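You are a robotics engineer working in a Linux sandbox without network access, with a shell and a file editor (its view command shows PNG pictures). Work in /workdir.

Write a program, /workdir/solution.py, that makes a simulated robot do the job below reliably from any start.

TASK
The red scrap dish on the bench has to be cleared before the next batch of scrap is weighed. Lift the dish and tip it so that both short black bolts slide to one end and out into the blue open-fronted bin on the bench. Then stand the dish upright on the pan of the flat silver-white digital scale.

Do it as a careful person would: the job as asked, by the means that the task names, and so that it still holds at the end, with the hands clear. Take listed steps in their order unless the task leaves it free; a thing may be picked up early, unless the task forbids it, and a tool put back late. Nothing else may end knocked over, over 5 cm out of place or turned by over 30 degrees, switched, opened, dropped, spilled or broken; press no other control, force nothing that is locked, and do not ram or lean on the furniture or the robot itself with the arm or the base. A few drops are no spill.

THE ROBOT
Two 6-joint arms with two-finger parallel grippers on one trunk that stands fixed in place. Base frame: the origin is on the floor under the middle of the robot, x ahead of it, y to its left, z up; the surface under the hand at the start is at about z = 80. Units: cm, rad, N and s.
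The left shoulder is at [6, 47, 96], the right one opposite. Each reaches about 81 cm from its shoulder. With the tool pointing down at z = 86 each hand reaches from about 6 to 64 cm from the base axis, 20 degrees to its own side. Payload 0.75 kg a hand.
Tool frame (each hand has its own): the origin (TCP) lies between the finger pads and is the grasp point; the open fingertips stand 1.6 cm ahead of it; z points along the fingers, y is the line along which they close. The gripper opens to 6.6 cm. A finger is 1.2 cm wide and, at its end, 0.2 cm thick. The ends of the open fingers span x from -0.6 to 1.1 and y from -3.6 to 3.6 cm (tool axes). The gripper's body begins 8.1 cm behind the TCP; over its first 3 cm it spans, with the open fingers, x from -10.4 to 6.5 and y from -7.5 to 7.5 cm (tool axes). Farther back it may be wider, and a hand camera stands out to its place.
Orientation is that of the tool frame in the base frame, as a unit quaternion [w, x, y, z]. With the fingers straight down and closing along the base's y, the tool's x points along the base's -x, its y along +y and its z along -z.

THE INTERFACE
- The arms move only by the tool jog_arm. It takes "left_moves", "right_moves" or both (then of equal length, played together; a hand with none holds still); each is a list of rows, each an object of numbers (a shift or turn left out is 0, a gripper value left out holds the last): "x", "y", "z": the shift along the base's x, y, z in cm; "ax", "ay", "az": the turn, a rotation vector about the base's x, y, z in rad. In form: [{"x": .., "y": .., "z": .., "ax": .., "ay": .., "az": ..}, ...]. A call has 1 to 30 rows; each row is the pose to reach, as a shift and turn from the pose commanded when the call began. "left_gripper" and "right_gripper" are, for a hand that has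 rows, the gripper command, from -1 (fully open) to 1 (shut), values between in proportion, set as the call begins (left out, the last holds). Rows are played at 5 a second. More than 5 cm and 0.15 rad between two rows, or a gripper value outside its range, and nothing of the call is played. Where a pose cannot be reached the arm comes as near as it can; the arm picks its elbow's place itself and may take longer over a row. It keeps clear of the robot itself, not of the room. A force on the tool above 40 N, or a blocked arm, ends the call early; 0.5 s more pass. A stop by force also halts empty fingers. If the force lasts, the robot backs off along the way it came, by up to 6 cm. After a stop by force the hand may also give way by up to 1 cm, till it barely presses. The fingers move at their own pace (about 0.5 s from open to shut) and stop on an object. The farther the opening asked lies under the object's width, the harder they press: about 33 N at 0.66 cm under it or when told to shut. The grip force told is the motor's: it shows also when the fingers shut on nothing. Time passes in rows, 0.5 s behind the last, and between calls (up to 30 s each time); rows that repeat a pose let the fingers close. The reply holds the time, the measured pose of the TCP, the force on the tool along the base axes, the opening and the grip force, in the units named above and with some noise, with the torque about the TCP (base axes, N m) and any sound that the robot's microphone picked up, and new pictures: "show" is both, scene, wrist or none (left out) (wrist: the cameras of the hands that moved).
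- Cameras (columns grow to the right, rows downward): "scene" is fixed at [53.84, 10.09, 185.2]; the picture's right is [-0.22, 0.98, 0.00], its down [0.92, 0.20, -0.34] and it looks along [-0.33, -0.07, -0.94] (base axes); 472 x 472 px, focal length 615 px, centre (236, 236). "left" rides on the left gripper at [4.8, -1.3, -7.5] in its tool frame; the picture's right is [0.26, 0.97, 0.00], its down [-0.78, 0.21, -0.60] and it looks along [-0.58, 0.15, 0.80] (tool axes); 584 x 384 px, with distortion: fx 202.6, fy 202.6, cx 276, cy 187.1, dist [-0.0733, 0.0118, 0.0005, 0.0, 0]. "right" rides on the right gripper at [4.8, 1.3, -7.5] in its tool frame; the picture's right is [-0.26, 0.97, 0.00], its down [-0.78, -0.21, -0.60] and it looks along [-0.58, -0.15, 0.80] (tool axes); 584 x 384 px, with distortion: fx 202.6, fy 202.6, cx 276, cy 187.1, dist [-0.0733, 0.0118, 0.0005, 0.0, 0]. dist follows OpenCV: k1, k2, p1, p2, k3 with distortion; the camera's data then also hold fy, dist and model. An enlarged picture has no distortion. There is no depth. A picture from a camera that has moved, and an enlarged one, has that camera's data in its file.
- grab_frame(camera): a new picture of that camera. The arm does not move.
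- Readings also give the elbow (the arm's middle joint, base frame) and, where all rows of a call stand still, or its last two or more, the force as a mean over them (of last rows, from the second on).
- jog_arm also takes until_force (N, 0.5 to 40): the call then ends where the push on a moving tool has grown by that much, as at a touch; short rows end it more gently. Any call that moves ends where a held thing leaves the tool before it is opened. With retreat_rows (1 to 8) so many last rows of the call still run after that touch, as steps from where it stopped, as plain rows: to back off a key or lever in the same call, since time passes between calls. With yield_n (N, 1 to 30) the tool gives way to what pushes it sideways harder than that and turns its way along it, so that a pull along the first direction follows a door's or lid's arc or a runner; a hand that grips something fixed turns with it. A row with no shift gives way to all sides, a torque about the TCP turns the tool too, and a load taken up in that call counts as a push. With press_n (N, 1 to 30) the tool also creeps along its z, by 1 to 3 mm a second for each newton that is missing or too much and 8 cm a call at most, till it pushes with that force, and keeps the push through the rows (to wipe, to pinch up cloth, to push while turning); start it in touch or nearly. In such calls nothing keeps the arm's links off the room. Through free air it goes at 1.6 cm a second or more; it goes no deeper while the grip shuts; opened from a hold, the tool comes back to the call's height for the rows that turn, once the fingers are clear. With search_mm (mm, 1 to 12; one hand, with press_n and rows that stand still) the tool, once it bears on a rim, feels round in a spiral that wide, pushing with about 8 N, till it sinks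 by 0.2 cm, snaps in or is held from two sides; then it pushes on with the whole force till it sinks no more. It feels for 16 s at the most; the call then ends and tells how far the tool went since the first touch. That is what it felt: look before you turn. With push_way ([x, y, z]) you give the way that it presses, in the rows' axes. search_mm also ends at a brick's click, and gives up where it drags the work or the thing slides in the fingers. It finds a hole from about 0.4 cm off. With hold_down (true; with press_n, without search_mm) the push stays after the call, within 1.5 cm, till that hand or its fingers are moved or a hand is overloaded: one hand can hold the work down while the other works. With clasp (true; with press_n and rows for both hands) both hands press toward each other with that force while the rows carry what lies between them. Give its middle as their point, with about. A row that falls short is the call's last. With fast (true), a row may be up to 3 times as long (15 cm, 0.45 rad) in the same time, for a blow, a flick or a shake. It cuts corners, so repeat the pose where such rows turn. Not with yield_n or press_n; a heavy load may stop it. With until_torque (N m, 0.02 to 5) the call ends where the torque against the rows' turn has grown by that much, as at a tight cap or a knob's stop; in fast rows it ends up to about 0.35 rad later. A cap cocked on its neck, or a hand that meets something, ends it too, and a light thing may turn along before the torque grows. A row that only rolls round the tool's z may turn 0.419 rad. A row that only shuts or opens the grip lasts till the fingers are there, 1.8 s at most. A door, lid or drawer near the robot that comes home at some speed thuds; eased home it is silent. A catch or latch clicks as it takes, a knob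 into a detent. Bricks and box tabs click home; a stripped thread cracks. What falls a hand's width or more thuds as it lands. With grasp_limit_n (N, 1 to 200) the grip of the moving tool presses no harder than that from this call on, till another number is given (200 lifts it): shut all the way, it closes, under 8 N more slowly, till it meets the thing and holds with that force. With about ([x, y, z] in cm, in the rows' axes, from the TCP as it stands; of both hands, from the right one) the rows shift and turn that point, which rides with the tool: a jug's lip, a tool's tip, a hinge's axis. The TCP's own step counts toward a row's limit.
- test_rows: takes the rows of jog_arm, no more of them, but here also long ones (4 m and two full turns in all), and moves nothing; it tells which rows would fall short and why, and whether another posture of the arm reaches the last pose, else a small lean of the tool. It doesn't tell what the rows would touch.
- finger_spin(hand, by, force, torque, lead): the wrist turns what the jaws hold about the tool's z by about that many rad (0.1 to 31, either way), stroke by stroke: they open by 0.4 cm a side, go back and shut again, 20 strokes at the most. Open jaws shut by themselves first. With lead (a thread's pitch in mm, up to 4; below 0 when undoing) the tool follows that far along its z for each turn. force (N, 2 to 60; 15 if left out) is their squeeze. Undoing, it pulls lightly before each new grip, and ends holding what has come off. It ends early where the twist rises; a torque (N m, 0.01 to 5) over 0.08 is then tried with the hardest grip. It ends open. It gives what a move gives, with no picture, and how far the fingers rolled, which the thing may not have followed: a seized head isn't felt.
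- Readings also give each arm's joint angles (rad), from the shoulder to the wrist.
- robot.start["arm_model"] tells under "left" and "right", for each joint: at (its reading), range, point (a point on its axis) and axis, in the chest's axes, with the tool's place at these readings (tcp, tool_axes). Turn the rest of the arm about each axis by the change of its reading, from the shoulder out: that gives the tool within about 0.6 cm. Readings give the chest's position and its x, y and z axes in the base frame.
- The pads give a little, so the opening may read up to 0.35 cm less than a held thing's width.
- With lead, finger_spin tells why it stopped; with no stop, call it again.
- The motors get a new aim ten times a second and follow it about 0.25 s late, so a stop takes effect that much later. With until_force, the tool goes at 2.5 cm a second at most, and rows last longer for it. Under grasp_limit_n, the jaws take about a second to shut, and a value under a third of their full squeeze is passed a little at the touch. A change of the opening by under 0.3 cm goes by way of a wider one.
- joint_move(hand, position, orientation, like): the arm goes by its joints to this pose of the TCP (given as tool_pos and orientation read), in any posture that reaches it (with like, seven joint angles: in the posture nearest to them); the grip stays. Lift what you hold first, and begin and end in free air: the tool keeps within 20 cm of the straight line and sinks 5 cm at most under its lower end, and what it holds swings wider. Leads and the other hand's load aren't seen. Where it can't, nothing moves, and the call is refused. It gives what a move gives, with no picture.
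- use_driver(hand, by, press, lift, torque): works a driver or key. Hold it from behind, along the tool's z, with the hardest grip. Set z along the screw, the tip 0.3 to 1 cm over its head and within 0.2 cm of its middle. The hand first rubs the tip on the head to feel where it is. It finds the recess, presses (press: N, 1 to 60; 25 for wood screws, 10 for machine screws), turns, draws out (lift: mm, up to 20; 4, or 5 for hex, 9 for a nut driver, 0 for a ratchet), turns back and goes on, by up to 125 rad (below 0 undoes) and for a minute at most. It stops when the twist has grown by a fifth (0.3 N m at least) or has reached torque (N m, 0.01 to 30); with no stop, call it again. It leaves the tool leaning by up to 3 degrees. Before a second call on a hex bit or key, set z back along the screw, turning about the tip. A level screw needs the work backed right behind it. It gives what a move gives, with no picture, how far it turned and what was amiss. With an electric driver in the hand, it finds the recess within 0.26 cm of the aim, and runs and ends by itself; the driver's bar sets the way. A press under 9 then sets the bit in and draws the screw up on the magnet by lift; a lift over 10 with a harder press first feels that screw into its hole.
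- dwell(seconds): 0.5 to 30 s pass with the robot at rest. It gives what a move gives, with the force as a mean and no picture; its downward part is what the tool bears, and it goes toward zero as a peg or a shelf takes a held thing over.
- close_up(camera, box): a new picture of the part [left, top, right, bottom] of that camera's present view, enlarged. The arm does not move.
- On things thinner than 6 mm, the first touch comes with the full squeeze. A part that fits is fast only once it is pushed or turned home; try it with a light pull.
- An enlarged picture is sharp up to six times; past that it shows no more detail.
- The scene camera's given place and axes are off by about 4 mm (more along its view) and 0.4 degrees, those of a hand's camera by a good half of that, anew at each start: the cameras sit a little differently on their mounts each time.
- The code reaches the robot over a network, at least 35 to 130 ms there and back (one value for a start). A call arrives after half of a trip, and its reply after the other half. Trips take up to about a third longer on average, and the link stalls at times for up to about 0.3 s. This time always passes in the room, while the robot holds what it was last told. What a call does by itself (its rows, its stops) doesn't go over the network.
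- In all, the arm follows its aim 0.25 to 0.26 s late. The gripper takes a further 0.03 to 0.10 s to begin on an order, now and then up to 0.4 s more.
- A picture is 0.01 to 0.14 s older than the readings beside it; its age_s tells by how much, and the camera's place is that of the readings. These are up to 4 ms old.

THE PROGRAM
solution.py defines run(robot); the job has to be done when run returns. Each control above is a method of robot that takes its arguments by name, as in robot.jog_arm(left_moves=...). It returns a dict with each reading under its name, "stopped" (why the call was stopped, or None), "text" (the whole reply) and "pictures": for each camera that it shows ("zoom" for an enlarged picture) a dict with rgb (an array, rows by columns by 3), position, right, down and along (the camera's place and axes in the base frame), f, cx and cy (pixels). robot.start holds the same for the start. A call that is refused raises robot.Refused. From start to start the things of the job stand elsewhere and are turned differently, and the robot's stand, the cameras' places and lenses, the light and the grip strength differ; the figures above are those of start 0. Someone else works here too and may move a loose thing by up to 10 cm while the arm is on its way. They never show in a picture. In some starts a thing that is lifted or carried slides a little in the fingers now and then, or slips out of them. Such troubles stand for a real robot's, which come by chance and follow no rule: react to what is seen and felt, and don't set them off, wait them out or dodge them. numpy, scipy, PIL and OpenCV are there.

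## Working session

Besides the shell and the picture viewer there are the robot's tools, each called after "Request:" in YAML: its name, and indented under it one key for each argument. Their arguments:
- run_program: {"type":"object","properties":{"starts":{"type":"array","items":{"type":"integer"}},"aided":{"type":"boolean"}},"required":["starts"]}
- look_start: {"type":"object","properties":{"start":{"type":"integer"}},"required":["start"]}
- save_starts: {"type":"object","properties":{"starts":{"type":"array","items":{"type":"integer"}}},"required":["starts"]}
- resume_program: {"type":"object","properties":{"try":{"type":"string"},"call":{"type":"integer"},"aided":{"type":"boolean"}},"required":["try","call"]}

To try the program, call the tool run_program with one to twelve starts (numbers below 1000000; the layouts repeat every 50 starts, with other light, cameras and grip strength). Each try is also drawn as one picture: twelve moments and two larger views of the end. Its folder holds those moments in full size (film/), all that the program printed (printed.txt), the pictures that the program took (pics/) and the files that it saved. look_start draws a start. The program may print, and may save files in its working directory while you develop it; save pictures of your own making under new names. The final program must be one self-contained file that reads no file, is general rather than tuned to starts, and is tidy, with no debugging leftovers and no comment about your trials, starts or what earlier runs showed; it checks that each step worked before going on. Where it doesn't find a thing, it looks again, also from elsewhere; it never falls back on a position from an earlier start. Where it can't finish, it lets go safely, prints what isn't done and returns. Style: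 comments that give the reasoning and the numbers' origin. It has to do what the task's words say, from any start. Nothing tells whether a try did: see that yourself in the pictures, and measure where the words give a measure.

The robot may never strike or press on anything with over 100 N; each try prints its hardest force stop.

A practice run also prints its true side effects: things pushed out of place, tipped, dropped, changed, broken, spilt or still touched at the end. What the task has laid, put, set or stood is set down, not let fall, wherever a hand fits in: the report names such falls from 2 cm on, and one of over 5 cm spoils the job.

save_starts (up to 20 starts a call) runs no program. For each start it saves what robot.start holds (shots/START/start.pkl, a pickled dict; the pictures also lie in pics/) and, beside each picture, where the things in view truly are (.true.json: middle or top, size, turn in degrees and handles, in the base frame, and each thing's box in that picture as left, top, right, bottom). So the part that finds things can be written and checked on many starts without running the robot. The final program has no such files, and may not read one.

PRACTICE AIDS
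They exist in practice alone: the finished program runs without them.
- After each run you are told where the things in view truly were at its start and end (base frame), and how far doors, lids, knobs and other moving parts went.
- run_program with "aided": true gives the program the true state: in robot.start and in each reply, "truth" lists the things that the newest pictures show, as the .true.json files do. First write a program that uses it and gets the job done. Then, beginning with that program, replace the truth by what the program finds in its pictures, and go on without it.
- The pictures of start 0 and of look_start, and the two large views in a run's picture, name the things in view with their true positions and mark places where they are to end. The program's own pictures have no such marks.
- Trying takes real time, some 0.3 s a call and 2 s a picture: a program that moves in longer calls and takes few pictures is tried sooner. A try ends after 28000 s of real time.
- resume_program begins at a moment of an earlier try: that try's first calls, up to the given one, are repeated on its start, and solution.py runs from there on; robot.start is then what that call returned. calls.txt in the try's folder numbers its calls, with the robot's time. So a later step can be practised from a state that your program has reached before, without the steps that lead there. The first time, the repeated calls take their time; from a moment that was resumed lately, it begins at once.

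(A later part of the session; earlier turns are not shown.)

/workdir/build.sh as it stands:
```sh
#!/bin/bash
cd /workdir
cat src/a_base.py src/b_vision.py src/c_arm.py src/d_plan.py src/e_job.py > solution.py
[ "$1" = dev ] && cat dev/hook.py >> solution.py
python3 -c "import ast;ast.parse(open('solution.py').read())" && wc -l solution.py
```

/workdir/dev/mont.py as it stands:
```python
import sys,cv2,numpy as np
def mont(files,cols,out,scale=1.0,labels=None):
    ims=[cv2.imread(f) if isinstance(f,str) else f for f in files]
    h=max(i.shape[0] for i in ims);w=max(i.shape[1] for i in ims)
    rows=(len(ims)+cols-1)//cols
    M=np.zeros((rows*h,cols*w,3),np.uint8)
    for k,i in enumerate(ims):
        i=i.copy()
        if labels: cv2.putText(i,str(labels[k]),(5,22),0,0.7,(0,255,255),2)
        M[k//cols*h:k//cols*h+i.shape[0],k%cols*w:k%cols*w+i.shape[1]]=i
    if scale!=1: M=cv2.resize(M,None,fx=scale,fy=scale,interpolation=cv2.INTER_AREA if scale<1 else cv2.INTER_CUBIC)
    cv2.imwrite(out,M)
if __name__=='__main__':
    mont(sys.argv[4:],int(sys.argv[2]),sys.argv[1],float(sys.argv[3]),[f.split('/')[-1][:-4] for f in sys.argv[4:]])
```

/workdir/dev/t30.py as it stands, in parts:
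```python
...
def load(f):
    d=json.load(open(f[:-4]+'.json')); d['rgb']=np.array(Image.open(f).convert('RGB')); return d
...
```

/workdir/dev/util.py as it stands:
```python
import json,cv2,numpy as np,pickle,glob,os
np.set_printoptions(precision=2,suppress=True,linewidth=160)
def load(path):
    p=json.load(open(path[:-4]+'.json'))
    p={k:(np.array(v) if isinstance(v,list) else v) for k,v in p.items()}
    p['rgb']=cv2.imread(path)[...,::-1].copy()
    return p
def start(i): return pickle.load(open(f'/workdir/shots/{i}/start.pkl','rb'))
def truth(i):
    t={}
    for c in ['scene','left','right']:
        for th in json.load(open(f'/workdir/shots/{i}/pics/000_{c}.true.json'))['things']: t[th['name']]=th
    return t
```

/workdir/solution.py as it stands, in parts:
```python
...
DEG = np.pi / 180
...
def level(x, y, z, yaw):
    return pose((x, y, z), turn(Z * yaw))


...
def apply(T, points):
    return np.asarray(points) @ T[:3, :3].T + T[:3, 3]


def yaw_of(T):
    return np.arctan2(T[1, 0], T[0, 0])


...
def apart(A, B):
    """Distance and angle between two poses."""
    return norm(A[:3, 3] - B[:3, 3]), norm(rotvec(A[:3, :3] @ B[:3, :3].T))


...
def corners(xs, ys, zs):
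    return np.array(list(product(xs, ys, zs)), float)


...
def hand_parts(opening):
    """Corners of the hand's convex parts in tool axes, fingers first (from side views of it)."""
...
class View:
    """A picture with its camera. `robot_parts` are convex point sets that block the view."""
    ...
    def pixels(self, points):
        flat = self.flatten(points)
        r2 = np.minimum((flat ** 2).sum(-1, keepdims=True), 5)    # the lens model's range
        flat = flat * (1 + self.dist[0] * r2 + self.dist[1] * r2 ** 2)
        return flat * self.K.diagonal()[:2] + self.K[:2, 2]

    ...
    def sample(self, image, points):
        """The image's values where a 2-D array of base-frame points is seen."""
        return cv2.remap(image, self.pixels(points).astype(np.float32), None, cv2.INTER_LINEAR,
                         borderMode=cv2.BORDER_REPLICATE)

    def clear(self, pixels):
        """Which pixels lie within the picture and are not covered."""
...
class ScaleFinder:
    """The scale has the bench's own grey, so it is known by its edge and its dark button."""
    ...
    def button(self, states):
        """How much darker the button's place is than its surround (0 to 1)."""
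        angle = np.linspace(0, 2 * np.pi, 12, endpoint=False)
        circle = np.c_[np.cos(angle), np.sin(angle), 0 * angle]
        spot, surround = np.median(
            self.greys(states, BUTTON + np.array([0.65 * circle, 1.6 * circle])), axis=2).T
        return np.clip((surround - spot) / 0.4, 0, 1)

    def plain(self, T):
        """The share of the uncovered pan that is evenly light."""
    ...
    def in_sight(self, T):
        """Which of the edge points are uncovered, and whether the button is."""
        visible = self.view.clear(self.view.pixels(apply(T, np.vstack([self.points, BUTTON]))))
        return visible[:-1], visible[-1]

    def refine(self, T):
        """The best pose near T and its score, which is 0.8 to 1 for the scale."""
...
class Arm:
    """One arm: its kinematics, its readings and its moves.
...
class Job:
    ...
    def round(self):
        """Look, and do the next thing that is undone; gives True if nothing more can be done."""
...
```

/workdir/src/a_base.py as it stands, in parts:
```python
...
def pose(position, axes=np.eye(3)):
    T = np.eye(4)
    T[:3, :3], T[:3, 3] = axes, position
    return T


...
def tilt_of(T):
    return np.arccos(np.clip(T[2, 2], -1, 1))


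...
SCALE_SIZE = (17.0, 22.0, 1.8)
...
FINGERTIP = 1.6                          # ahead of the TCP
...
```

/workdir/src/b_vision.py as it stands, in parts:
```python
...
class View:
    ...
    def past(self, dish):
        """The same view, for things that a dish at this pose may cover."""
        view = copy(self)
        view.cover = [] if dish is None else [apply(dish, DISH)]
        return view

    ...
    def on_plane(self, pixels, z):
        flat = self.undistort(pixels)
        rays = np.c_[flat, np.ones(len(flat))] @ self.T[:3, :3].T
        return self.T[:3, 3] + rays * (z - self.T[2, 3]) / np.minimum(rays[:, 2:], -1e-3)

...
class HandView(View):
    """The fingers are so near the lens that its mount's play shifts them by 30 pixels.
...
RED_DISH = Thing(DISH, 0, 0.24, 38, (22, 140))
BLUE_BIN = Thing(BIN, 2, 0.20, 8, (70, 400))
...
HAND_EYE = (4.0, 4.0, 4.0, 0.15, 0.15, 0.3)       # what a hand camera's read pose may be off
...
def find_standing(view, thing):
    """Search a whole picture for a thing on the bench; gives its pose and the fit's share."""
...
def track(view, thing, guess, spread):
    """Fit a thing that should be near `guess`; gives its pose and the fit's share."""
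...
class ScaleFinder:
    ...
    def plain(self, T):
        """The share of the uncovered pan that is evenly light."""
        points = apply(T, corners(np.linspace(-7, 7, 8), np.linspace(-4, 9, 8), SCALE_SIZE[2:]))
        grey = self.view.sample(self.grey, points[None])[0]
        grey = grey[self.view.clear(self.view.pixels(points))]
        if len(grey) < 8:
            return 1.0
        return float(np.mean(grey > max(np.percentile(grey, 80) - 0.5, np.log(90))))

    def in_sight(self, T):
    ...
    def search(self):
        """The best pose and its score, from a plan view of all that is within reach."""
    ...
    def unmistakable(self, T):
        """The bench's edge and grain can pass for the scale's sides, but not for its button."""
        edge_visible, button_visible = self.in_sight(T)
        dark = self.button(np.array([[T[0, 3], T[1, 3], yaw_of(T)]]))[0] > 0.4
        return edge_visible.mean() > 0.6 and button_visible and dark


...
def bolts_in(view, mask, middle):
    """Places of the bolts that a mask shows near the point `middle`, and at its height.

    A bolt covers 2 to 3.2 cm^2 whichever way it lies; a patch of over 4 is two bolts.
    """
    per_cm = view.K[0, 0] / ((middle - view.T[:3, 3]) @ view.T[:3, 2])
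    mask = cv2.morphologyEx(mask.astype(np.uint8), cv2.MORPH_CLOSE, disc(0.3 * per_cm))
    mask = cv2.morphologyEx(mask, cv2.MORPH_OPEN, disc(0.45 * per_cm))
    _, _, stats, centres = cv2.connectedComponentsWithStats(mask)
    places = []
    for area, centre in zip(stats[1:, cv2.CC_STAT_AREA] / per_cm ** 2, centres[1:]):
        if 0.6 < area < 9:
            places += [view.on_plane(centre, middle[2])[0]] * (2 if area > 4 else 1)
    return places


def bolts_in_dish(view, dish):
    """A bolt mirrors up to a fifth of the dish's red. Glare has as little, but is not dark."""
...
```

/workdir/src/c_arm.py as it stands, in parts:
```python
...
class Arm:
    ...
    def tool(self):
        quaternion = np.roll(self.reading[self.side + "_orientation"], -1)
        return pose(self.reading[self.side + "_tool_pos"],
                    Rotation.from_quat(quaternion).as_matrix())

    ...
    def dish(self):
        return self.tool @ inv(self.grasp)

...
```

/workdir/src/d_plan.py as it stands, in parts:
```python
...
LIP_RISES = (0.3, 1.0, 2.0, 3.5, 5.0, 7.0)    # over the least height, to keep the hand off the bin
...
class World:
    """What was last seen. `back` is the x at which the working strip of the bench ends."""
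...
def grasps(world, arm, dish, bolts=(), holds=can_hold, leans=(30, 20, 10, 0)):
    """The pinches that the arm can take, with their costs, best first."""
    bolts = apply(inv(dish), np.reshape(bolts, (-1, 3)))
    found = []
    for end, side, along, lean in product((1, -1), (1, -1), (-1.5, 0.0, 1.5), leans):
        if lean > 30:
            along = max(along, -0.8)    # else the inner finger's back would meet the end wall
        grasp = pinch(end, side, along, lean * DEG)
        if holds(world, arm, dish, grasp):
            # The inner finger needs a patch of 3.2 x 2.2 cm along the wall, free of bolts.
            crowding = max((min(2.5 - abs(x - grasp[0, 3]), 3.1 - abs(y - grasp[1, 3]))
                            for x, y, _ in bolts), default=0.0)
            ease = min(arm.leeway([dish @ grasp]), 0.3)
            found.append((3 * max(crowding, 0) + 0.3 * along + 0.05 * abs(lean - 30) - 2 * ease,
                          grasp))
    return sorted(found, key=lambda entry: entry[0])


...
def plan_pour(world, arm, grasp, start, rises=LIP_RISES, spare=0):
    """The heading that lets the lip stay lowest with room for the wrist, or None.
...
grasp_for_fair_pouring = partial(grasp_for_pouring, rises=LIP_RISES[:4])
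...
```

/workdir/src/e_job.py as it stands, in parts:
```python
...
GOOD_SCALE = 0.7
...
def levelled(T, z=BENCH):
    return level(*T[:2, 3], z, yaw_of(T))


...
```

Request:
save_starts:
  starts: [256,257,258,259,260,261,262,263,264,265,266,267,268,269,270,271,272,273,274,275]

```text
shots/256: start.pkl, pics/000_scene.true.json, pics/000_right.true.json, pics/000_left.true.json
shots/257: start.pkl, pics/000_scene.true.json, pics/000_right.true.json, pics/000_left.true.json
shots/258: start.pkl, pics/000_scene.true.json, pics/000_right.true.json, pics/000_left.true.json
shots/259: start.pkl, pics/000_scene.true.json, pics/000_right.true.json, pics/000_left.true.json
shots/260: start.pkl, pics/000_scene.true.json, pics/000_right.true.json, pics/000_left.true.json
shots/261: start.pkl, pics/000_scene.true.json, pics/000_right.true.json, pics/000_left.true.json
shots/262: start.pkl, pics/000_scene.true.json, pics/000_right.true.json, pics/000_left.true.json
shots/263: start.pkl, pics/000_scene.true.json, pics/000_right.true.json, pics/000_left.true.json
shots/264: start.pkl, pics/000_scene.true.json, pics/000_right.true.json, pics/000_left.true.json
shots/265: start.pkl, pics/000_scene.true.json, pics/000_right.true.json, pics/000_left.true.json
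shots/266: start.pkl, pics/000_scene.true.json, pics/000_right.true.json, pics/000_left.true.json
shots/267: start.pkl, pics/000_scene.true.json, pics/000_right.true.json, pics/000_left.true.json
shots/268: start.pkl, pics/000_scene.true.json, pics/000_right.true.json, pics/000_left.true.json
shots/269: start.pkl, pics/000_scene.true.json, pics/000_right.true.json, pics/000_left.true.json
shots/270: start.pkl, pics/000_scene.true.json, pics/000_right.true.json, pics/000_left.true.json
shots/271: start.pkl, pics/000_scene.true.json, pics/000_right.true.json, pics/000_left.true.json
shots/272: start.pkl, pics/000_scene.true.json, pics/000_right.true.json, pics/000_left.true.json
shots/273: start.pkl, pics/000_scene.true.json, pics/000_right.true.json, pics/000_left.true.json
shots/274: start.pkl, pics/000_scene.true.json, pics/000_right.true.json, pics/000_left.true.json
shots/275: start.pkl, pics/000_scene.true.json, pics/000_right.true.json, pics/000_left.true.json
```

```bash
cd /workdir && cat dev/scenes.py; python3 - <<'EOF'
import json,glob
for s in (3,53,103,153,203,253,80,130,180,230):
    fs=glob.glob(f'/workdir/runs/*_start{s}/pics/000_scene.json')+glob.glob(f'/workdir/shots/{s}/pics/000_scene.json')
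    if fs: d=json.load(open(fs[0])); print(s,d['position'],d['right'],d['f'])
EOF
```

```text
# rebuild every scene view of past runs with the robot's parts
import sys; sys.path[:0]=['/workdir','/workdir/dev']
from util import *
import solution as S, re
from solution import *
class R: pass
def scenes(run):
    n=int(run.split('start')[1]); r=R(); r.start=start(n%50) if n%50<20 else start(0)
    arms={s:Arm(r,s) for s in ('left','right')}
    J=pickle.load(open(run+'/jogs.pkl','rb')); pics=sorted(glob.glob(run+'/pics/*_scene.png'))[1:]
    st={}; j=0; k=0; lines=open(run+'/log.txt').read().split('\n'); hold=None; out=[]; ctx=''
    for i,l in enumerate(lines):
        m=re.match(r'\s+\d+ ([lr]) \d+ t .* w ([\d.]+) ',l)
        if m:
            if j>=len(J): break
            e=J[j]; j+=1; st[e['side']]=(e,float(m.group(2)))
        if l.startswith('>'): ctx=l
        if l.startswith('LIP'): k+=1
        if re.match(r'\s+\d+ grab_frame scene',l):
            if k>=len(pics): break
            parts=[]
            for s,(e,w) in st.items():
                a=arms[s]; q=e['q1']
                elbow=a.shoulder+a.upper*(turn(Z*a.sense*q[0])@turn(Y*(q[1]+a.crank)))[:,2]
                tool=e['tool']; cube=corners((-4,4),(-4,4),(-4,4)); wrist=apply(tool,-Z*a.hand)
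                parts+=[apply(tool,p) for p in hand_parts(w)]+[np.vstack([cube+elbow,cube+o]) for o in (wrist,a.shoulder)]
            m=re.search(r'dish\[(.*?)\]y(-?\d+)t(\d+)',l); dish=None
            if m: c=eval(m.group(1)); dish=level(c[0],c[1],c[2]-1.5,int(m.group(2))*DEG)
            m=re.search(r'scale\[(.*?)\]y(-?\d+)',l); sc=None
            if m: c=eval(m.group(1)); sc=level(c[0],c[1],80,int(m.group(2))*DEG)
            out.append(dict(path=pics[k],parts=parts,dish=dish,scale=sc,ctx=ctx)); k+=1
    return out
if __name__=='__main__':
    A=[]
    for run in sorted(glob.glob('/workdir/runs/01[0-9]_*')):
        if os.path.exists(run+'/jogs.pkl'):
            s=scenes(run); A+=s; print(run[-12:],len(s),load(s[0]['path'])['position'])
    pickle.dump(A,open('/workdir/dev/scenes.pkl','wb')); print(len(A))
3 [52.04, -0.63, 186.4] [0.1331, 0.9911, 0.0] 617.2
53 [33.49, 10.91, 188.66] [-0.7595, 0.6505, 0.0] 592.8
103 [30.04, 17.35, 187.65] [-0.9523, 0.3052, 0.0] 623.8
153 [48.89, 10.48, 186.53] [-0.3819, 0.9242, 0.0] 570.7
203 [53.23, 20.68, 183.37] [-0.7311, 0.6823, 0.0] 648.4
253 [56.4, -5.04, 184.93] [0.3043, 0.9526, 0.0] 586.2
80 [50.05, 26.2, 186.07] [-0.6558, 0.7549, 0.0] 549.5
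130 [50.1, 19.24, 187.75] [-0.5282, 0.8491, 0.0] 541.3
180 [44.63, 6.46, 190.57] [-0.1944, 0.9809, 0.0] 569.2
230 [61.04, 10.45, 185.3] [-0.2314, 0.9729, 0.0] 569.6
```

```bash
cd /workdir && cat dev/util.py | head -30; nproc; cat > dev/t31.py <<'EOF'
import sys; sys.path[:0]=['/workdir','/workdir/dev']
from util import *
import solution as S
from solution import *
from multiprocessing import Pool
class R: pass
def scale_truth(n):
    for m in [n%50+50*k for k in range(6)]:
        for f in glob.glob(f'/workdir/shots/{m}/pics/000_*.true.json'):
            J=json.load(open(f)); J=J if isinstance(J,list) else J.get('things',J)
            for t in J:
                if t['name']=='digital scale': return level(*t['centre'][:2],80,t['yaw']*DEG)
def items():
    out=[]
    for d in sorted(glob.glob('/workdir/shots/*')):
        n=int(d.split('/')[-1]); r=R(); r.start=pickle.load(open(d+'/start.pkl','rb'))
        parts=[p for s in ('left','right') for p in Arm(r,s).parts()]
        out.append((f's{n}',d+'/pics/000_scene.png',parts,scale_truth(n)))
    seen=set()
    for d in sorted(glob.glob('/workdir/runs/0[12]*_start*')):
        n=int(d.split('start')[1])
        if n in seen or not os.path.exists(d+'/pics/003_scene.png'): continue
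        seen.add(n); r=R(); r.start=start(0); parts=[]
        for s in ('left','right'):
            a=Arm(r,s); parts+=[apply(a.rest,p) for p in hand_parts(6.6)]
        out.append((f'r{n}',d+'/pics/003_scene.png',parts,scale_truth(n)))
    return out
def stats(it):
    name,f,parts,T=it
    if T is None: return None
    v=View('scene',load(f),parts); F=ScaleFinder(v)
    T2,sc=F.refine(T); ev,bv=F.in_sight(T2)
    if sc==0: return None
    grid=corners(np.linspace(-7,7,8),np.linspace(-4,9,8),(1.8,)); pts=apply(T2,grid); ok=v.clear(v.pixels(pts))
    g=v.sample(F.grey,pts[None])[0][ok]
    if len(g)<8: return None
    A=np.c_[np.ones(len(g)),grid[ok,:2]]; res=g-A@np.linalg.lstsq(A,g,rcond=None)[0]
    return name,round(float(sc/max(F.plain(T2),1e-3)),2),round(F.plain(T2),2),np.round(np.exp(np.percentile(g,[0,50,80,100]))-10).tolist(),np.round(np.percentile(abs(res),[50,90,100]),2).tolist(),round(float(F.button(np.array([[T2[0,3],T2[1,3],yaw_of(T2)]]))[0]),2) if bv else None,round(ev.mean(),2),round(apart(T,T2)[0],1)
if __name__=='__main__':
    I=items(); print(len(I))
    with Pool() as p: Rr=[r for r in p.map(stats,I) if r]
    print(len(Rr))
    for r in sorted(Rr,key=lambda r:r[1]*r[2])[:12]: print(r)
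    print('darkest')
    for r in sorted(Rr,key=lambda r:r[3][1])[:8]: print(r)
    print('roughest')
    for r in sorted(Rr,key=lambda r:-r[4][1])[:6]: print(r)
    print('button')
    for r in sorted([r for r in Rr if r[5] is not None],key=lambda r:r[5])[:5]: print(r)
    print('cam err',np.percentile([r[-1] for r in Rr],[50,90,99,100]))
EOF
OMP_NUM_THREADS=1 OPENBLAS_NUM_THREADS=1 python3 dev/t31.py
```

```text
import json,cv2,numpy as np,pickle,glob,os
np.set_printoptions(precision=2,suppress=True,linewidth=160)
def load(path):
    p=json.load(open(path[:-4]+'.json'))
    p={k:(np.array(v) if isinstance(v,list) else v) for k,v in p.items()}
    p['rgb']=cv2.imread(path)[...,::-1].copy()
    return p
def start(i): return pickle.load(open(f'/workdir/shots/{i}/start.pkl','rb'))
def truth(i):
    t={}
    for c in ['scene','left','right']:
        for th in json.load(open(f'/workdir/shots/{i}/pics/000_{c}.true.json'))['things']: t[th['name']]=th
    return t
2
149
149
('r30', 0.84, 0.81, [85.0, 137.0, 176.0, 240.0], [0.01, 0.04, 0.08], 0.82, np.float64(1.0), np.float64(1.8))
('s202', 0.82, 0.86, [106.0, 169.0, 216.0, 255.0], [0.01, 0.05, 0.15], 0.67, np.float64(1.0), np.float64(0.8))
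('r118', 0.74, 1.0, [254.0, 255.0, 255.0, 255.0], [0.0, 0.0, 0.0], 1.0, np.float64(1.0), np.float64(0.4))
('s217', 0.8, 1.0, [190.0, 251.0, 255.0, 255.0], [0.04, 0.11, 0.2], 1.0, np.float64(1.0), np.float64(0.2))
('s270', 0.8, 1.0, [143.0, 187.0, 208.0, 238.0], [0.01, 0.05, 0.33], None, np.float64(0.83), np.float64(1.3))
('r102', 0.8, 1.0, [254.0, 255.0, 255.0, 255.0], [0.0, 0.0, 0.0], 1.0, np.float64(1.0), np.float64(0.4))
('s4', 0.81, 1.0, [133.0, 188.0, 219.0, 255.0], [0.01, 0.03, 0.13], None, np.float64(0.92), np.float64(0.2))
('r7', 0.81, 1.0, [207.0, 255.0, 255.0, 255.0], [0.01, 0.02, 0.17], 1.0, np.float64(1.0), np.float64(0.7))
('s7', 0.82, 1.0, [218.0, 255.0, 255.0, 255.0], [0.01, 0.02, 0.12], 1.0, np.float64(0.95), np.float64(0.6))
('r27', 0.82, 1.0, [159.0, 192.0, 219.0, 246.0], [0.02, 0.04, 0.24], 0.88, np.float64(1.0), np.float64(1.7))
('s130', 0.84, 0.98, [128.0, 194.0, 226.0, 251.0], [0.03, 0.05, 0.09], None, np.float64(0.84), np.float64(1.0))
('s221', 0.83, 1.0, [199.0, 248.0, 254.0, 255.0], [0.02, 0.05, 0.22], None, np.float64(0.8), np.float64(1.0))
darkest
('r30', 0.84, 0.81, [85.0, 137.0, 176.0, 240.0], [0.01, 0.04, 0.08], 0.82, np.float64(1.0), np.float64(1.8))
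('s216', 0.85, 1.0, [126.0, 165.0, 180.0, 197.0], [0.03, 0.09, 0.29], 1.0, np.float64(1.0), np.float64(0.7))
('r16', 0.95, 0.98, [112.0, 167.0, 196.0, 230.0], [0.02, 0.05, 0.26], 1.0, np.float64(1.0), np.float64(0.6))
('s16', 0.95, 1.0, [117.0, 168.0, 197.0, 230.0], [0.02, 0.05, 0.3], 1.0, np.float64(0.86), np.float64(0.6))
('s202', 0.82, 0.86, [106.0, 169.0, 216.0, 255.0], [0.01, 0.05, 0.15], 0.67, np.float64(1.0), np.float64(0.8))
('r8', 0.93, 1.0, [130.0, 169.0, 188.0, 220.0], [0.06, 0.15, 0.29], 1.0, np.float64(1.0), np.float64(0.4))
('s260', 0.97, 1.0, [148.0, 176.0, 210.0, 248.0], [0.03, 0.07, 0.31], 1.0, np.float64(1.0), np.float64(0.3))
('r166', 0.91, 1.0, [143.0, 176.0, 189.0, 232.0], [0.03, 0.09, 0.29], 1.0, np.float64(1.0), np.float64(0.4))
roughest
('r8', 0.93, 1.0, [130.0, 169.0, 188.0, 220.0], [0.06, 0.15, 0.29], 1.0, np.float64(1.0), np.float64(0.4))
('s231', 0.88, 1.0, [157.0, 212.0, 238.0, 255.0], [0.07, 0.14, 0.22], 1.0, np.float64(1.0), np.float64(0.0))
('r58', 0.92, 1.0, [162.0, 184.0, 202.0, 246.0], [0.05, 0.14, 0.21], 1.0, np.float64(1.0), np.float64(1.2))
('s8', 0.85, 1.0, [139.0, 178.0, 198.0, 228.0], [0.05, 0.13, 0.27], None, np.float64(0.86), np.float64(0.4))
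('r13', 0.95, 1.0, [166.0, 218.0, 240.0, 255.0], [0.05, 0.12, 0.29], 1.0, np.float64(1.0), np.float64(0.4))
('s217', 0.8, 1.0, [190.0, 251.0, 255.0, 255.0], [0.04, 0.11, 0.2], 1.0, np.float64(1.0), np.float64(0.2))
button
('s202', 0.82, 0.86, [106.0, 169.0, 216.0, 255.0], [0.01, 0.05, 0.15], 0.67, np.float64(1.0), np.float64(0.8))
('r30', 0.84, 0.81, [85.0, 137.0, 176.0, 240.0], [0.01, 0.04, 0.08], 0.82, np.float64(1.0), np.float64(1.8))
('r27', 0.82, 1.0, [159.0, 192.0, 219.0, 246.0], [0.02, 0.04, 0.24], 0.88, np.float64(1.0), np.float64(1.7))
('r4', 0.86, 1.0, [132.0, 188.0, 219.0, 255.0], [0.01, 0.03, 0.17], 0.9, np.float64(1.0), np.float64(0.1))
('r25', 0.96, 1.0, [234.0, 255.0, 255.0, 255.0], [0.01, 0.02, 0.08], 0.93, np.float64(1.0), np.float64(1.0))
cam err [0.6 1.2 1.8 2.2]
```

```bash
cd /workdir && python3 - <<'EOF'
def sub(f,a,b):
    s=open(f).read(); assert s.count(a)==1,(f,a,s.count(a)); open(f,'w').write(s.replace(a,b))
sub('src/b_vision.py','''        """The share of the uncovered pan that is evenly light."""
        points = apply(T, corners(np.linspace(-7, 7, 8), np.linspace(-4, 9, 8), SCALE_SIZE[2:]))
        grey = self.view.sample(self.grey, points[None])[0]
        grey = grey[self.view.clear(self.view.pixels(points))]
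        if len(grey) < 8:
            return 1.0
        return float(np.mean(grey > max(np.percentile(grey, 80) - 0.5, np.log(90))))
''','''        """The share of the uncovered pan that is light and smooth. Being polished steel, it
        may grow three times as bright from one corner to the other."""
        grid = corners(np.linspace(-7, 7, 8), np.linspace(-4, 9, 8), SCALE_SIZE[2:])
        grid = grid[self.view.clear(self.view.pixels(apply(T, grid)))]
        if len(grid) < 8:
            return 1.0
        grey = self.view.sample(self.grey, apply(T, grid)[None])[0]
        trend = grid @ np.linalg.lstsq(grid, grey, rcond=None)[0]
        return float(np.mean((np.abs(grey - trend) < 0.35) & (grey > np.log(75))))
''')
EOF
./build.sh; cat > dev/t32.py <<'EOF'
from t31 import *
def go(it):
    name,f,parts,T=it
    v=View('scene',load(f),parts); F=ScaleFinder(v); C=[]
    rf=F.refine
    def spy(G):
        r=rf(G); C.append(r); return r
    F.refine=spy
    T2,sc=F.search()
    bad=max([s for G,s in C if (apart(G,T)[0]>3 or apart(G,T)[1]>0.2) and F.unmistakable(G)],default=0)
    ok=T2 is not None and apart(T2,T)[0]<3 and apart(T2,T)[1]<0.2
    return name,ok,round(float(sc),2),round(float(bad),2),bool(F.in_sight(rf(T)[0])[1])
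if __name__=='__main__':
    I=items()
    with Pool() as p: Rr=p.map(go,I)
    print('rest pics',sum(r[0][0]=='r' for r in Rr),'missed',[r for r in Rr if r[4] and not (r[1] and r[2]>=0.7)])
    print('low true',sorted([r for r in Rr if r[1]],key=lambda r:r[2])[:6])
    print('high false',sorted(Rr,key=lambda r:-r[3])[:8])
EOF
cd dev && OMP_NUM_THREADS=1 OPENBLAS_NUM_THREADS=1 timeout 560 python3 t32.py; cd ..; python3 - <<'EOF'
import glob,re,ast,numpy as np
D=[]
for f in sorted(glob.glob('/workdir/runs/01[2-9]*/log.txt')+glob.glob('/workdir/runs/02*/log.txt')):
    w=None;intake=False;tr=None;tw=None
    for l in open(f):
        m=re.search(r'grab_frame \w+ dish(\[.*?\])',l)
        if m: tr=np.array(ast.literal_eval(m.group(1)))
        m=re.search(r'= find_standing dish (\[.*?\])',l)
        if m: w=np.array(ast.literal_eval(m.group(1))); tw=tr
        if l.startswith('> take'): intake=True; ds=[]
        m=re.search(r'= track dish (\[.*?\])\S+ ([\d.]+)',l)
        if m and intake and float(m.group(2))>0.6 and tr is not None and np.linalg.norm(tr-tw)<0.3 and tr[2]<82: ds.append(np.array(ast.literal_eval(m.group(1)))-w)
        if intake and ('grab_frame scene' in l or '!!!' in l):
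            intake=False
            if ds: d=max(ds,key=np.linalg.norm); D.append((round(np.linalg.norm(d),1),d.round(1).tolist(),f[14:-8]))
D.sort(reverse=True); print(len(D),D[:8],np.percentile([d[0] for d in D],[50,90]))
EOF
```

```text
1356 solution.py
rest pics 69 missed [('s225', False, 0.0, 0.0, True), ('s271', False, 0.0, 0.0, True), ('s9', False, 0.0, 0.0, True)]
low true [('r118', np.True_, 0.74, 0.0, True), ('s217', np.True_, 0.8, 0.37, True), ('r102', np.True_, 0.8, 0.15, True), ('r7', np.True_, 0.81, 0.0, True), ('s202', np.True_, 0.82, 0.19, True), ('r27', np.True_, 0.82, 0.0, True)]
high false [('s273', np.True_, 0.99, 0.8, True), ('s223', np.True_, 0.94, 0.62, True), ('s204', np.True_, 0.91, 0.57, True), ('s272', np.False_, 0.53, 0.53, False), ('s18', np.True_, 0.97, 0.52, True), ('r101', np.True_, 0.87, 0.52, True), ('s255', np.True_, 0.92, 0.51, True), ('s274', np.True_, 0.98, 0.51, True)]
152 [(np.float64(2.6), [-0.2, 2.5, 0.5], '017_start153'), (np.float64(2.1), [0.2, -1.9, -0.8], '016_start106'), (np.float64(2.0), [0.7, -1.9, 0.1], '016_start105'), (np.float64(1.9), [-0.1, -1.5, -1.1], '014_start59'), (np.float64(1.9), [-1.2, 1.4, 0.2], '017_start153'), (np.float64(1.8), [-0.6, -1.5, -0.7], '013_start64'), (np.float64(1.8), [-1.2, -1.4, -0.1], '014_start68'), (np.float64(1.7), [0.9, 1.4, 0.1], '015_start53')] [1.  1.6]
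```

```bash
cd /workdir/dev && sed -i "s#runs/01\[0-9\]_\*#runs/0[12][0-9]_*#" scenes.py && python3 scenes.py | tail -1 && cat > t33.py <<'EOF'
from t31 import *
def go(e):
    if e['scale'] is None: return None
    v=View('scene',load(e['path']),e['parts']).past(e['dish']); F=ScaleFinder(v)
    T,sc=F.refine(e['scale']); how='refine'
    if sc<GOOD_SCALE: T,sc=F.search(); how='search'
    wrong=T is not None and (apart(T,e['scale'])[0]>2.5 or apart(T,e['scale'])[1]>0.15)
    return e['path'][14:],how,round(float(sc),2),bool(wrong)
if __name__=='__main__':
    A=pickle.load(open('scenes.pkl','rb'))
    with Pool() as p: Rr=[r for r in p.map(go,A) if r]
    print(len(Rr),'searched',sum(r[1]=='search' for r in Rr))
    print('wrong',sorted([r for r in Rr if r[3]],key=lambda r:-r[2])[:8])
    it=[i for i in items() if i[0]=='s273'][0]
    v=View('scene',load(it[1]),it[2]); F=ScaleFinder(v); C=[]; rf=F.refine
    F.refine=lambda G:(C.append(rf(G)),C[-1])[1]
    F.search(); print(it[3][:2,3])
    for G,s in C: print(G[:2,3],round(np.degrees(yaw_of(G))),round(float(s),2),F.plain(G),F.unmistakable(G))
EOF
OMP_NUM_THREADS=1 OPENBLAS_NUM_THREADS=1 timeout 560 python3 t33.py
```

```text
930
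930 searched 17
wrong [('019_start119/pics/121_scene.png', 'search', 0.49, True), ('010_start4/pics/084_scene.png', 'search', 0.44, True), ('021_start168/pics/139_scene.png', 'search', 0.44, True), ('018_start119/pics/021_scene.png', 'search', 0.39, True), ('017_start118/pics/119_scene.png', 'search', 0.32, True), ('016_start102/pics/020_scene.png', 'search', 0.11, True)]
[ 36. -27.]
[ 32.52 -26.02] 90 0.79 1.0 False
[ 32.5  -26.24] -91 0.8 1.0 True
[ 35.3  -26.24] 89 0.91 1.0 False
[ 35.3  -26.22] -90 0.99 1.0 True
[ 30.56 -26.22] 89 0.4 0.875 False
[ 29.96 -26.18] -90 0.72 1.0 True
[ 32.96 -28.86] -3 0.41 1.0 False
[ 33.02 -28.88] 177 0.41 1.0 False
[ 54.36 -22.2 ] 173 0.43 1.0 False
[ 51.74 -21.72] -4 0.52 0.9473684210526315 False
[64.2 51. ] 0 0.0 1.0 False
[64.2 51. ] 180 0.0 0.625 False
```

View /workdir/runs/022_start24/film.png

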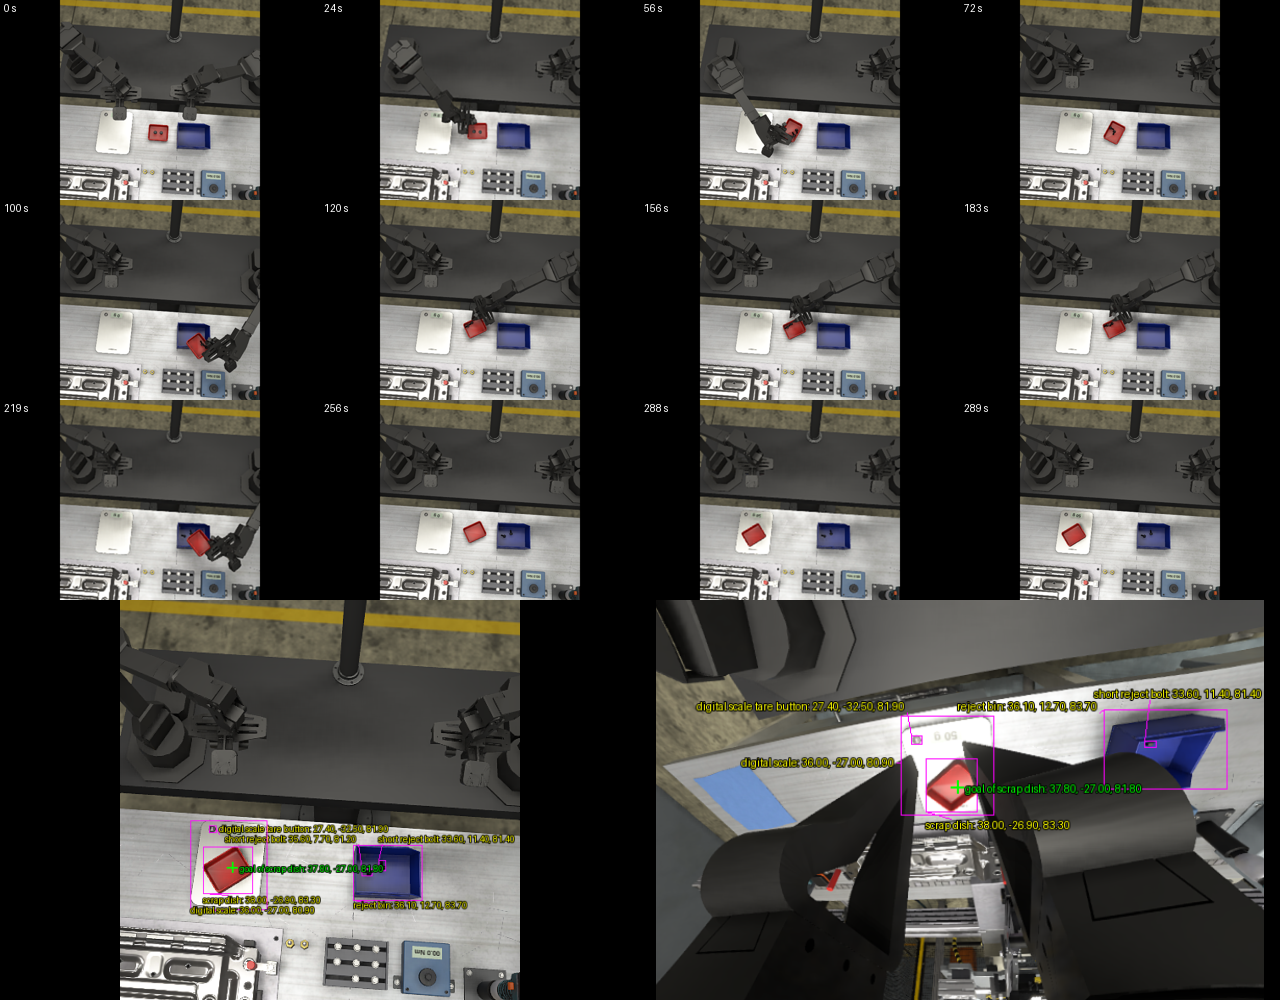

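```bash
cd /workdir; ls runs/022_start24/pics | grep png | tr '\n' ' '; cat runs/022_start24/printed.txt
```

```text
000_left.png 000_right.png 000_scene.png 003_scene.png 004_zoom.png 007_right.png 009_right.png 011_right.png 012_scene.png 014_right.png 018_right.png 023_scene.png 024_zoom.png 027_right.png 029_right.png 031_right.png 033_right.png 034_scene.png 036_right.png 040_right.png 042_right.png 043_scene.png 044_zoom.png 046_scene.png 062_scene.png 063_zoom.png 066_left.png 068_left.png 070_left.png 071_scene.png 074_left.png 078_left.png 079_scene.png 083_left.png 084_scene.png 085_zoom.png 087_left.png 093_left.png 094_scene.png 095_zoom.png 097_scene.png 118_scene.png 119_zoom.png 123_left.png 125_left.png 127_left.png 128_scene.png 132_left.png 137_scene.png 138_zoom.png 142_left.png 144_left.png 146_left.png 147_scene.png 151_left.png 154_left.png 155_scene.png 159_left.png 160_scene.png 161_zoom.png 163_left.png 164_scene.png 165_zoom.png 167_scene.png 168_zoom.png 173_left.png 176_left.png 177_scene.png 178_zoom.png 180_scene.png 201_scene.png 202_zoom.png 203_scene.png 204_zoom.png 206_right.png 208_right.png 210_right.png 211_scene.png 213_right.png 216_right.png 218_right.png 219_scene.png 220_zoom.png 222_scene.png 238_scene.png 239_zoom.png Setback: the dish is not in the fingers.
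Setback: the dish has slid too far to be tipped.
Setback: the fingers are not astride the wall.
Done: both bolts are in the bin and the dish stands on the scale.
```

```bash
cd /workdir && P=runs/022_start24/pics; python3 dev/mont.py dev/m.png 3 0.9 $P/119_zoom.png $P/127_left.png $P/132_left.png $P/138_zoom.png $P/146_left.png $P/151_left.png; cat > dev/t34.py <<'EOF'
from t31 import *
P='/workdir/runs/022_start24/pics/'
v=View('scene',load(P+'118_scene.png'),[corners((0,1),(0,1),(0,1))]); D,sh=find_standing(v,RED_DISH); D=levelled(D); print(D[:3,3],np.degrees(yaw_of(D)))
z=View('scene',load(P+'119_zoom.png'),[corners((0,1),(0,1),(0,1))]); print('bolts',[apply(inv(D),b) for b in bolts_in_dish(z,D)])
cam=pose((4.8,-1.3,-7.5),Rotation.from_matrix(np.array([[0.26,0.97,0],[-0.78,0.21,-0.6],[-0.58,0.15,0.8]]).T).as_matrix())
for n in (123,125,127,132,142,144,146,151,154):
    p=load(P+f'{n}_left.png'); h=HandView('left',p,[]); tool=h.T@inv(cam); h.robot_parts=[apply(tool,q) for q in hand_parts(2.4)[:4]]
    D,sh=track(h,RED_DISH,D,HAND_EYE); print(n,tool[:3,3],D[:3,3],round(np.degrees(yaw_of(D))),round(np.degrees(tilt_of(D))),round(sh,2),'tcp in dish',(inv(D)@tool)[:3,3])
EOF
cd dev; python3 t34.py
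```

```text
[33.81 -7.91 80.  ] 119.59438564887377
bolts [array([-2.11,  2.63,  1.6 ]), array([-2.11,  2.63,  1.6 ])]
123 [29.35 -7.77 90.69] [33.37 -6.58 79.77] 120 2 1.0 tcp in dish [ 1.11  3.79 11.01]
125 [29.26 -7.77 87.64] [33.29 -6.78 79.79] 120 2 1.0 tcp in dish [1.26 3.77 7.94]
127 [29.07 -7.56 85.71] [33.25 -6.82 79.81] 120 1 1.0 tcp in dish [1.54 3.85 5.96]
132 [29.06 -7.34 81.79] [33.2  -7.95 79.94] 121 1 1.0 tcp in dish [2.69 3.23 1.8 ]
142 [29.09 -8.07 90.78] [33.03 -6.75 79.84] 121 2 1.0 tcp in dish [ 0.98  3.75 11.04]
144 [28.73 -7.86 87.59] [32.87 -6.8  79.8 ] 121 1 1.0 tcp in dish [1.32 3.92 7.85]
146 [28.53 -7.78 85.76] [32.85 -6.92 79.8 ] 121 1 1.0 tcp in dish [1.53 4.04 6.02]
151 [28.65 -7.97 82.9 ] [32.91 -7.21 79.88] 121 1 1.0 tcp in dish [1.6  4.   3.06]
154 [28.16 -6.53 82.55] [32.51 -6.38 80.14] 121 4 1.0 tcp in dish [2.29 3.79 2.29]
```

View /workdir/dev/m.png

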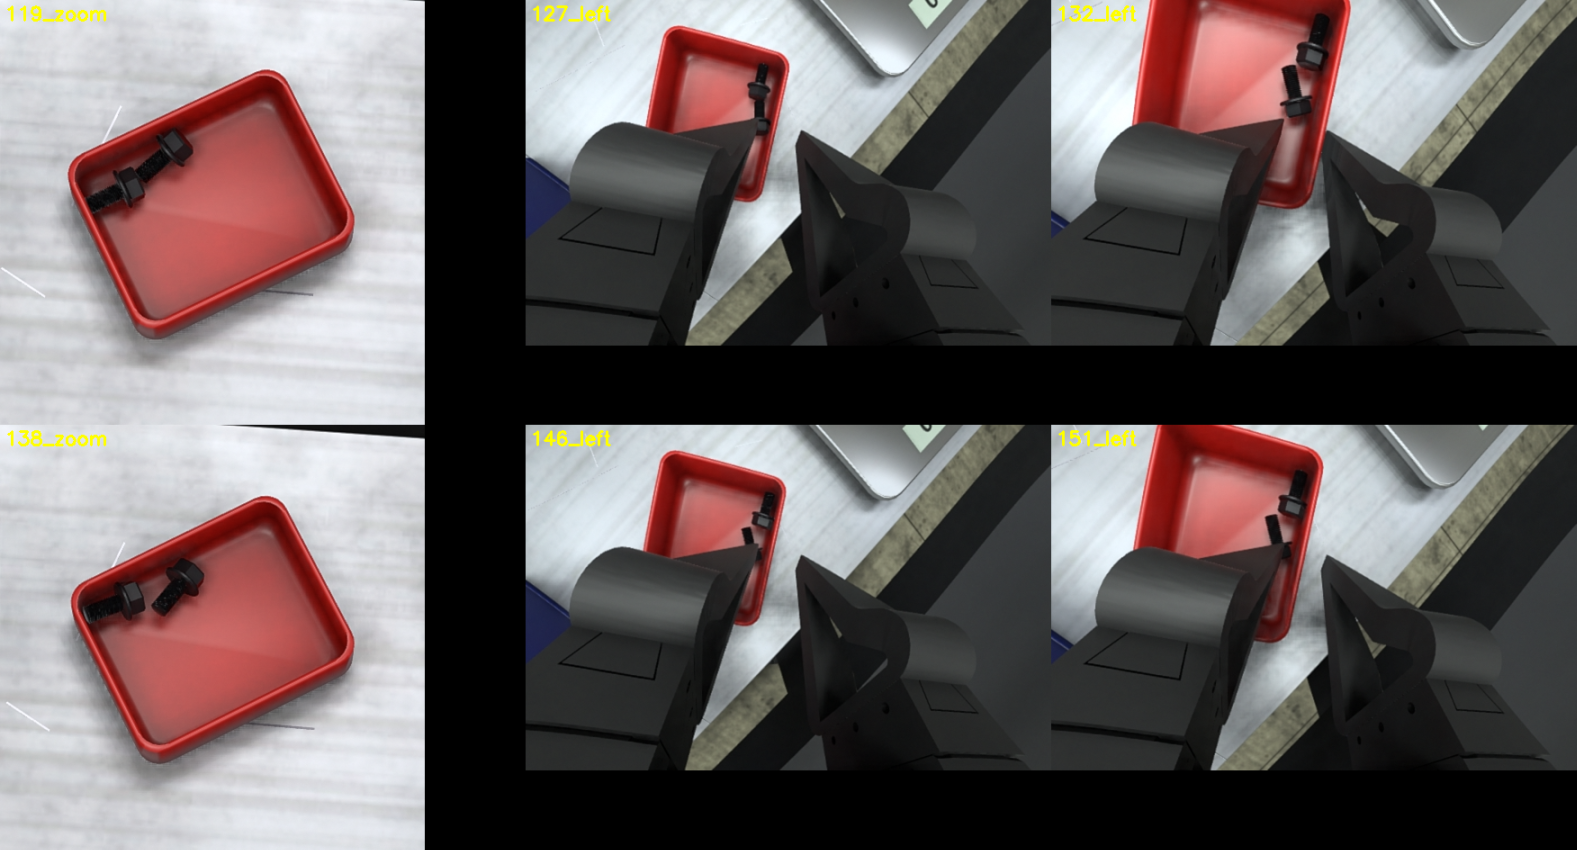

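```bash
cd /workdir && python3 - <<'EOF'
def sub(f,a,b):
    s=open(f).read(); assert s.count(a)==1,(f,a,s.count(a)); open(f,'w').write(s.replace(a,b))
sub('src/b_vision.py','''    _, _, stats, centres = cv2.connectedComponentsWithStats(mask)
    places = []
    for area, centre in zip(stats[1:, cv2.CC_STAT_AREA] / per_cm ** 2, centres[1:]):
        if 0.6 < area < 9:
            places += [view.on_plane(centre, middle[2])[0]] * (2 if area > 4 else 1)
    return places
''','''    count, labels = cv2.connectedComponents(mask)
    places = []
    for label in range(1, count):
        pixels = np.argwhere(labels == label)[:, ::-1]
        area = len(pixels) / per_cm ** 2
        if 0.6 < area < 9:
            lengthwise = np.linalg.eigh(np.cov(pixels.T))[1][:, 1]
            parts = np.array_split(pixels[np.argsort(pixels @ lengthwise)], 2 if area > 4 else 1)
            places += [view.on_plane(part.mean(0), middle[2])[0] for part in parts]
    return places
''')
sub('src/d_plan.py','''            # The inner finger needs a patch of 3.2 x 2.2 cm along the wall, free of bolts.
            crowding = max((min(2.5 - abs(x - grasp[0, 3]), 3.1 - abs(y - grasp[1, 3]))
                            for x, y, _ in bolts), default=0.0)
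''','''            # The inner fingertip needs a patch of 3.2 x 2.2 cm along the wall, free of bolts.
            finger = apply(grasp, Z * FINGERTIP / 2)
            crowding = max((min(2.5 - abs(x - finger[0]), 3.1 - abs(y - finger[1]))
                            for x, y, _ in bolts), default=0.0)
''')
EOF
./build.sh; cd dev; cat > t35.py <<'EOF'
from t31 import *
P='/workdir/runs/022_start24/pics/'
r=R(); r.start=start(0)
for a in (118,137):
    v=View('scene',load(P+f'{a}_scene.png'),[corners((0,1),(0,1),(0,1))]); D,sh=find_standing(v,RED_DISH); D=levelled(D)
    z=View('scene',load(P+f'{a+1}_zoom.png'),[corners((0,1),(0,1),(0,1))]); B=bolts_in_dish(z,D); print('bolts',[apply(inv(D),b) for b in B])
    W=World(D,levelled(find_standing(v,BLUE_BIN)[0]),level(36,-27,80,-np.pi/2),47.)
    arm=Arm(r,'left')
    for c,g in grasps(W,arm,D,B,leans=(40,30,20,10,0))[:12]:
        p=plan_pour(W,arm,g,D,LIP_RISES[:4],1)
        print('  ',round(c,1),g[:3,3],round(np.degrees(np.arctan2(g[0,2],-g[2,2]))),p and round(p.cost,1))
    print(grasp_for_fair_pouring(W,arm,D,B,can_hold)[:3,3])
EOF
python3 t35.py
```

```text
1361 solution.py
bolts [array([-0.93,  2.89,  1.6 ]), array([-3.29,  2.37,  1.6 ])]
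   0.7 [1.5  3.85 2.6 ] -30 -2.5
[1.5  3.85 2.6 ]
bolts [array([-0.47,  2.54,  1.6 ]), array([-3.12,  2.99,  1.6 ])]
   2.0 [1.5  3.85 2.6 ] -30 -2.5
   4.0 [-1.5   3.85  2.6 ] -30 None
   5.0 [-0.    3.85  2.6 ] -30 -2.9
[1.5  3.85 2.6 ]
```

```bash
cd /workdir && ./build.sh dev
```

```text
1456 solution.py
```

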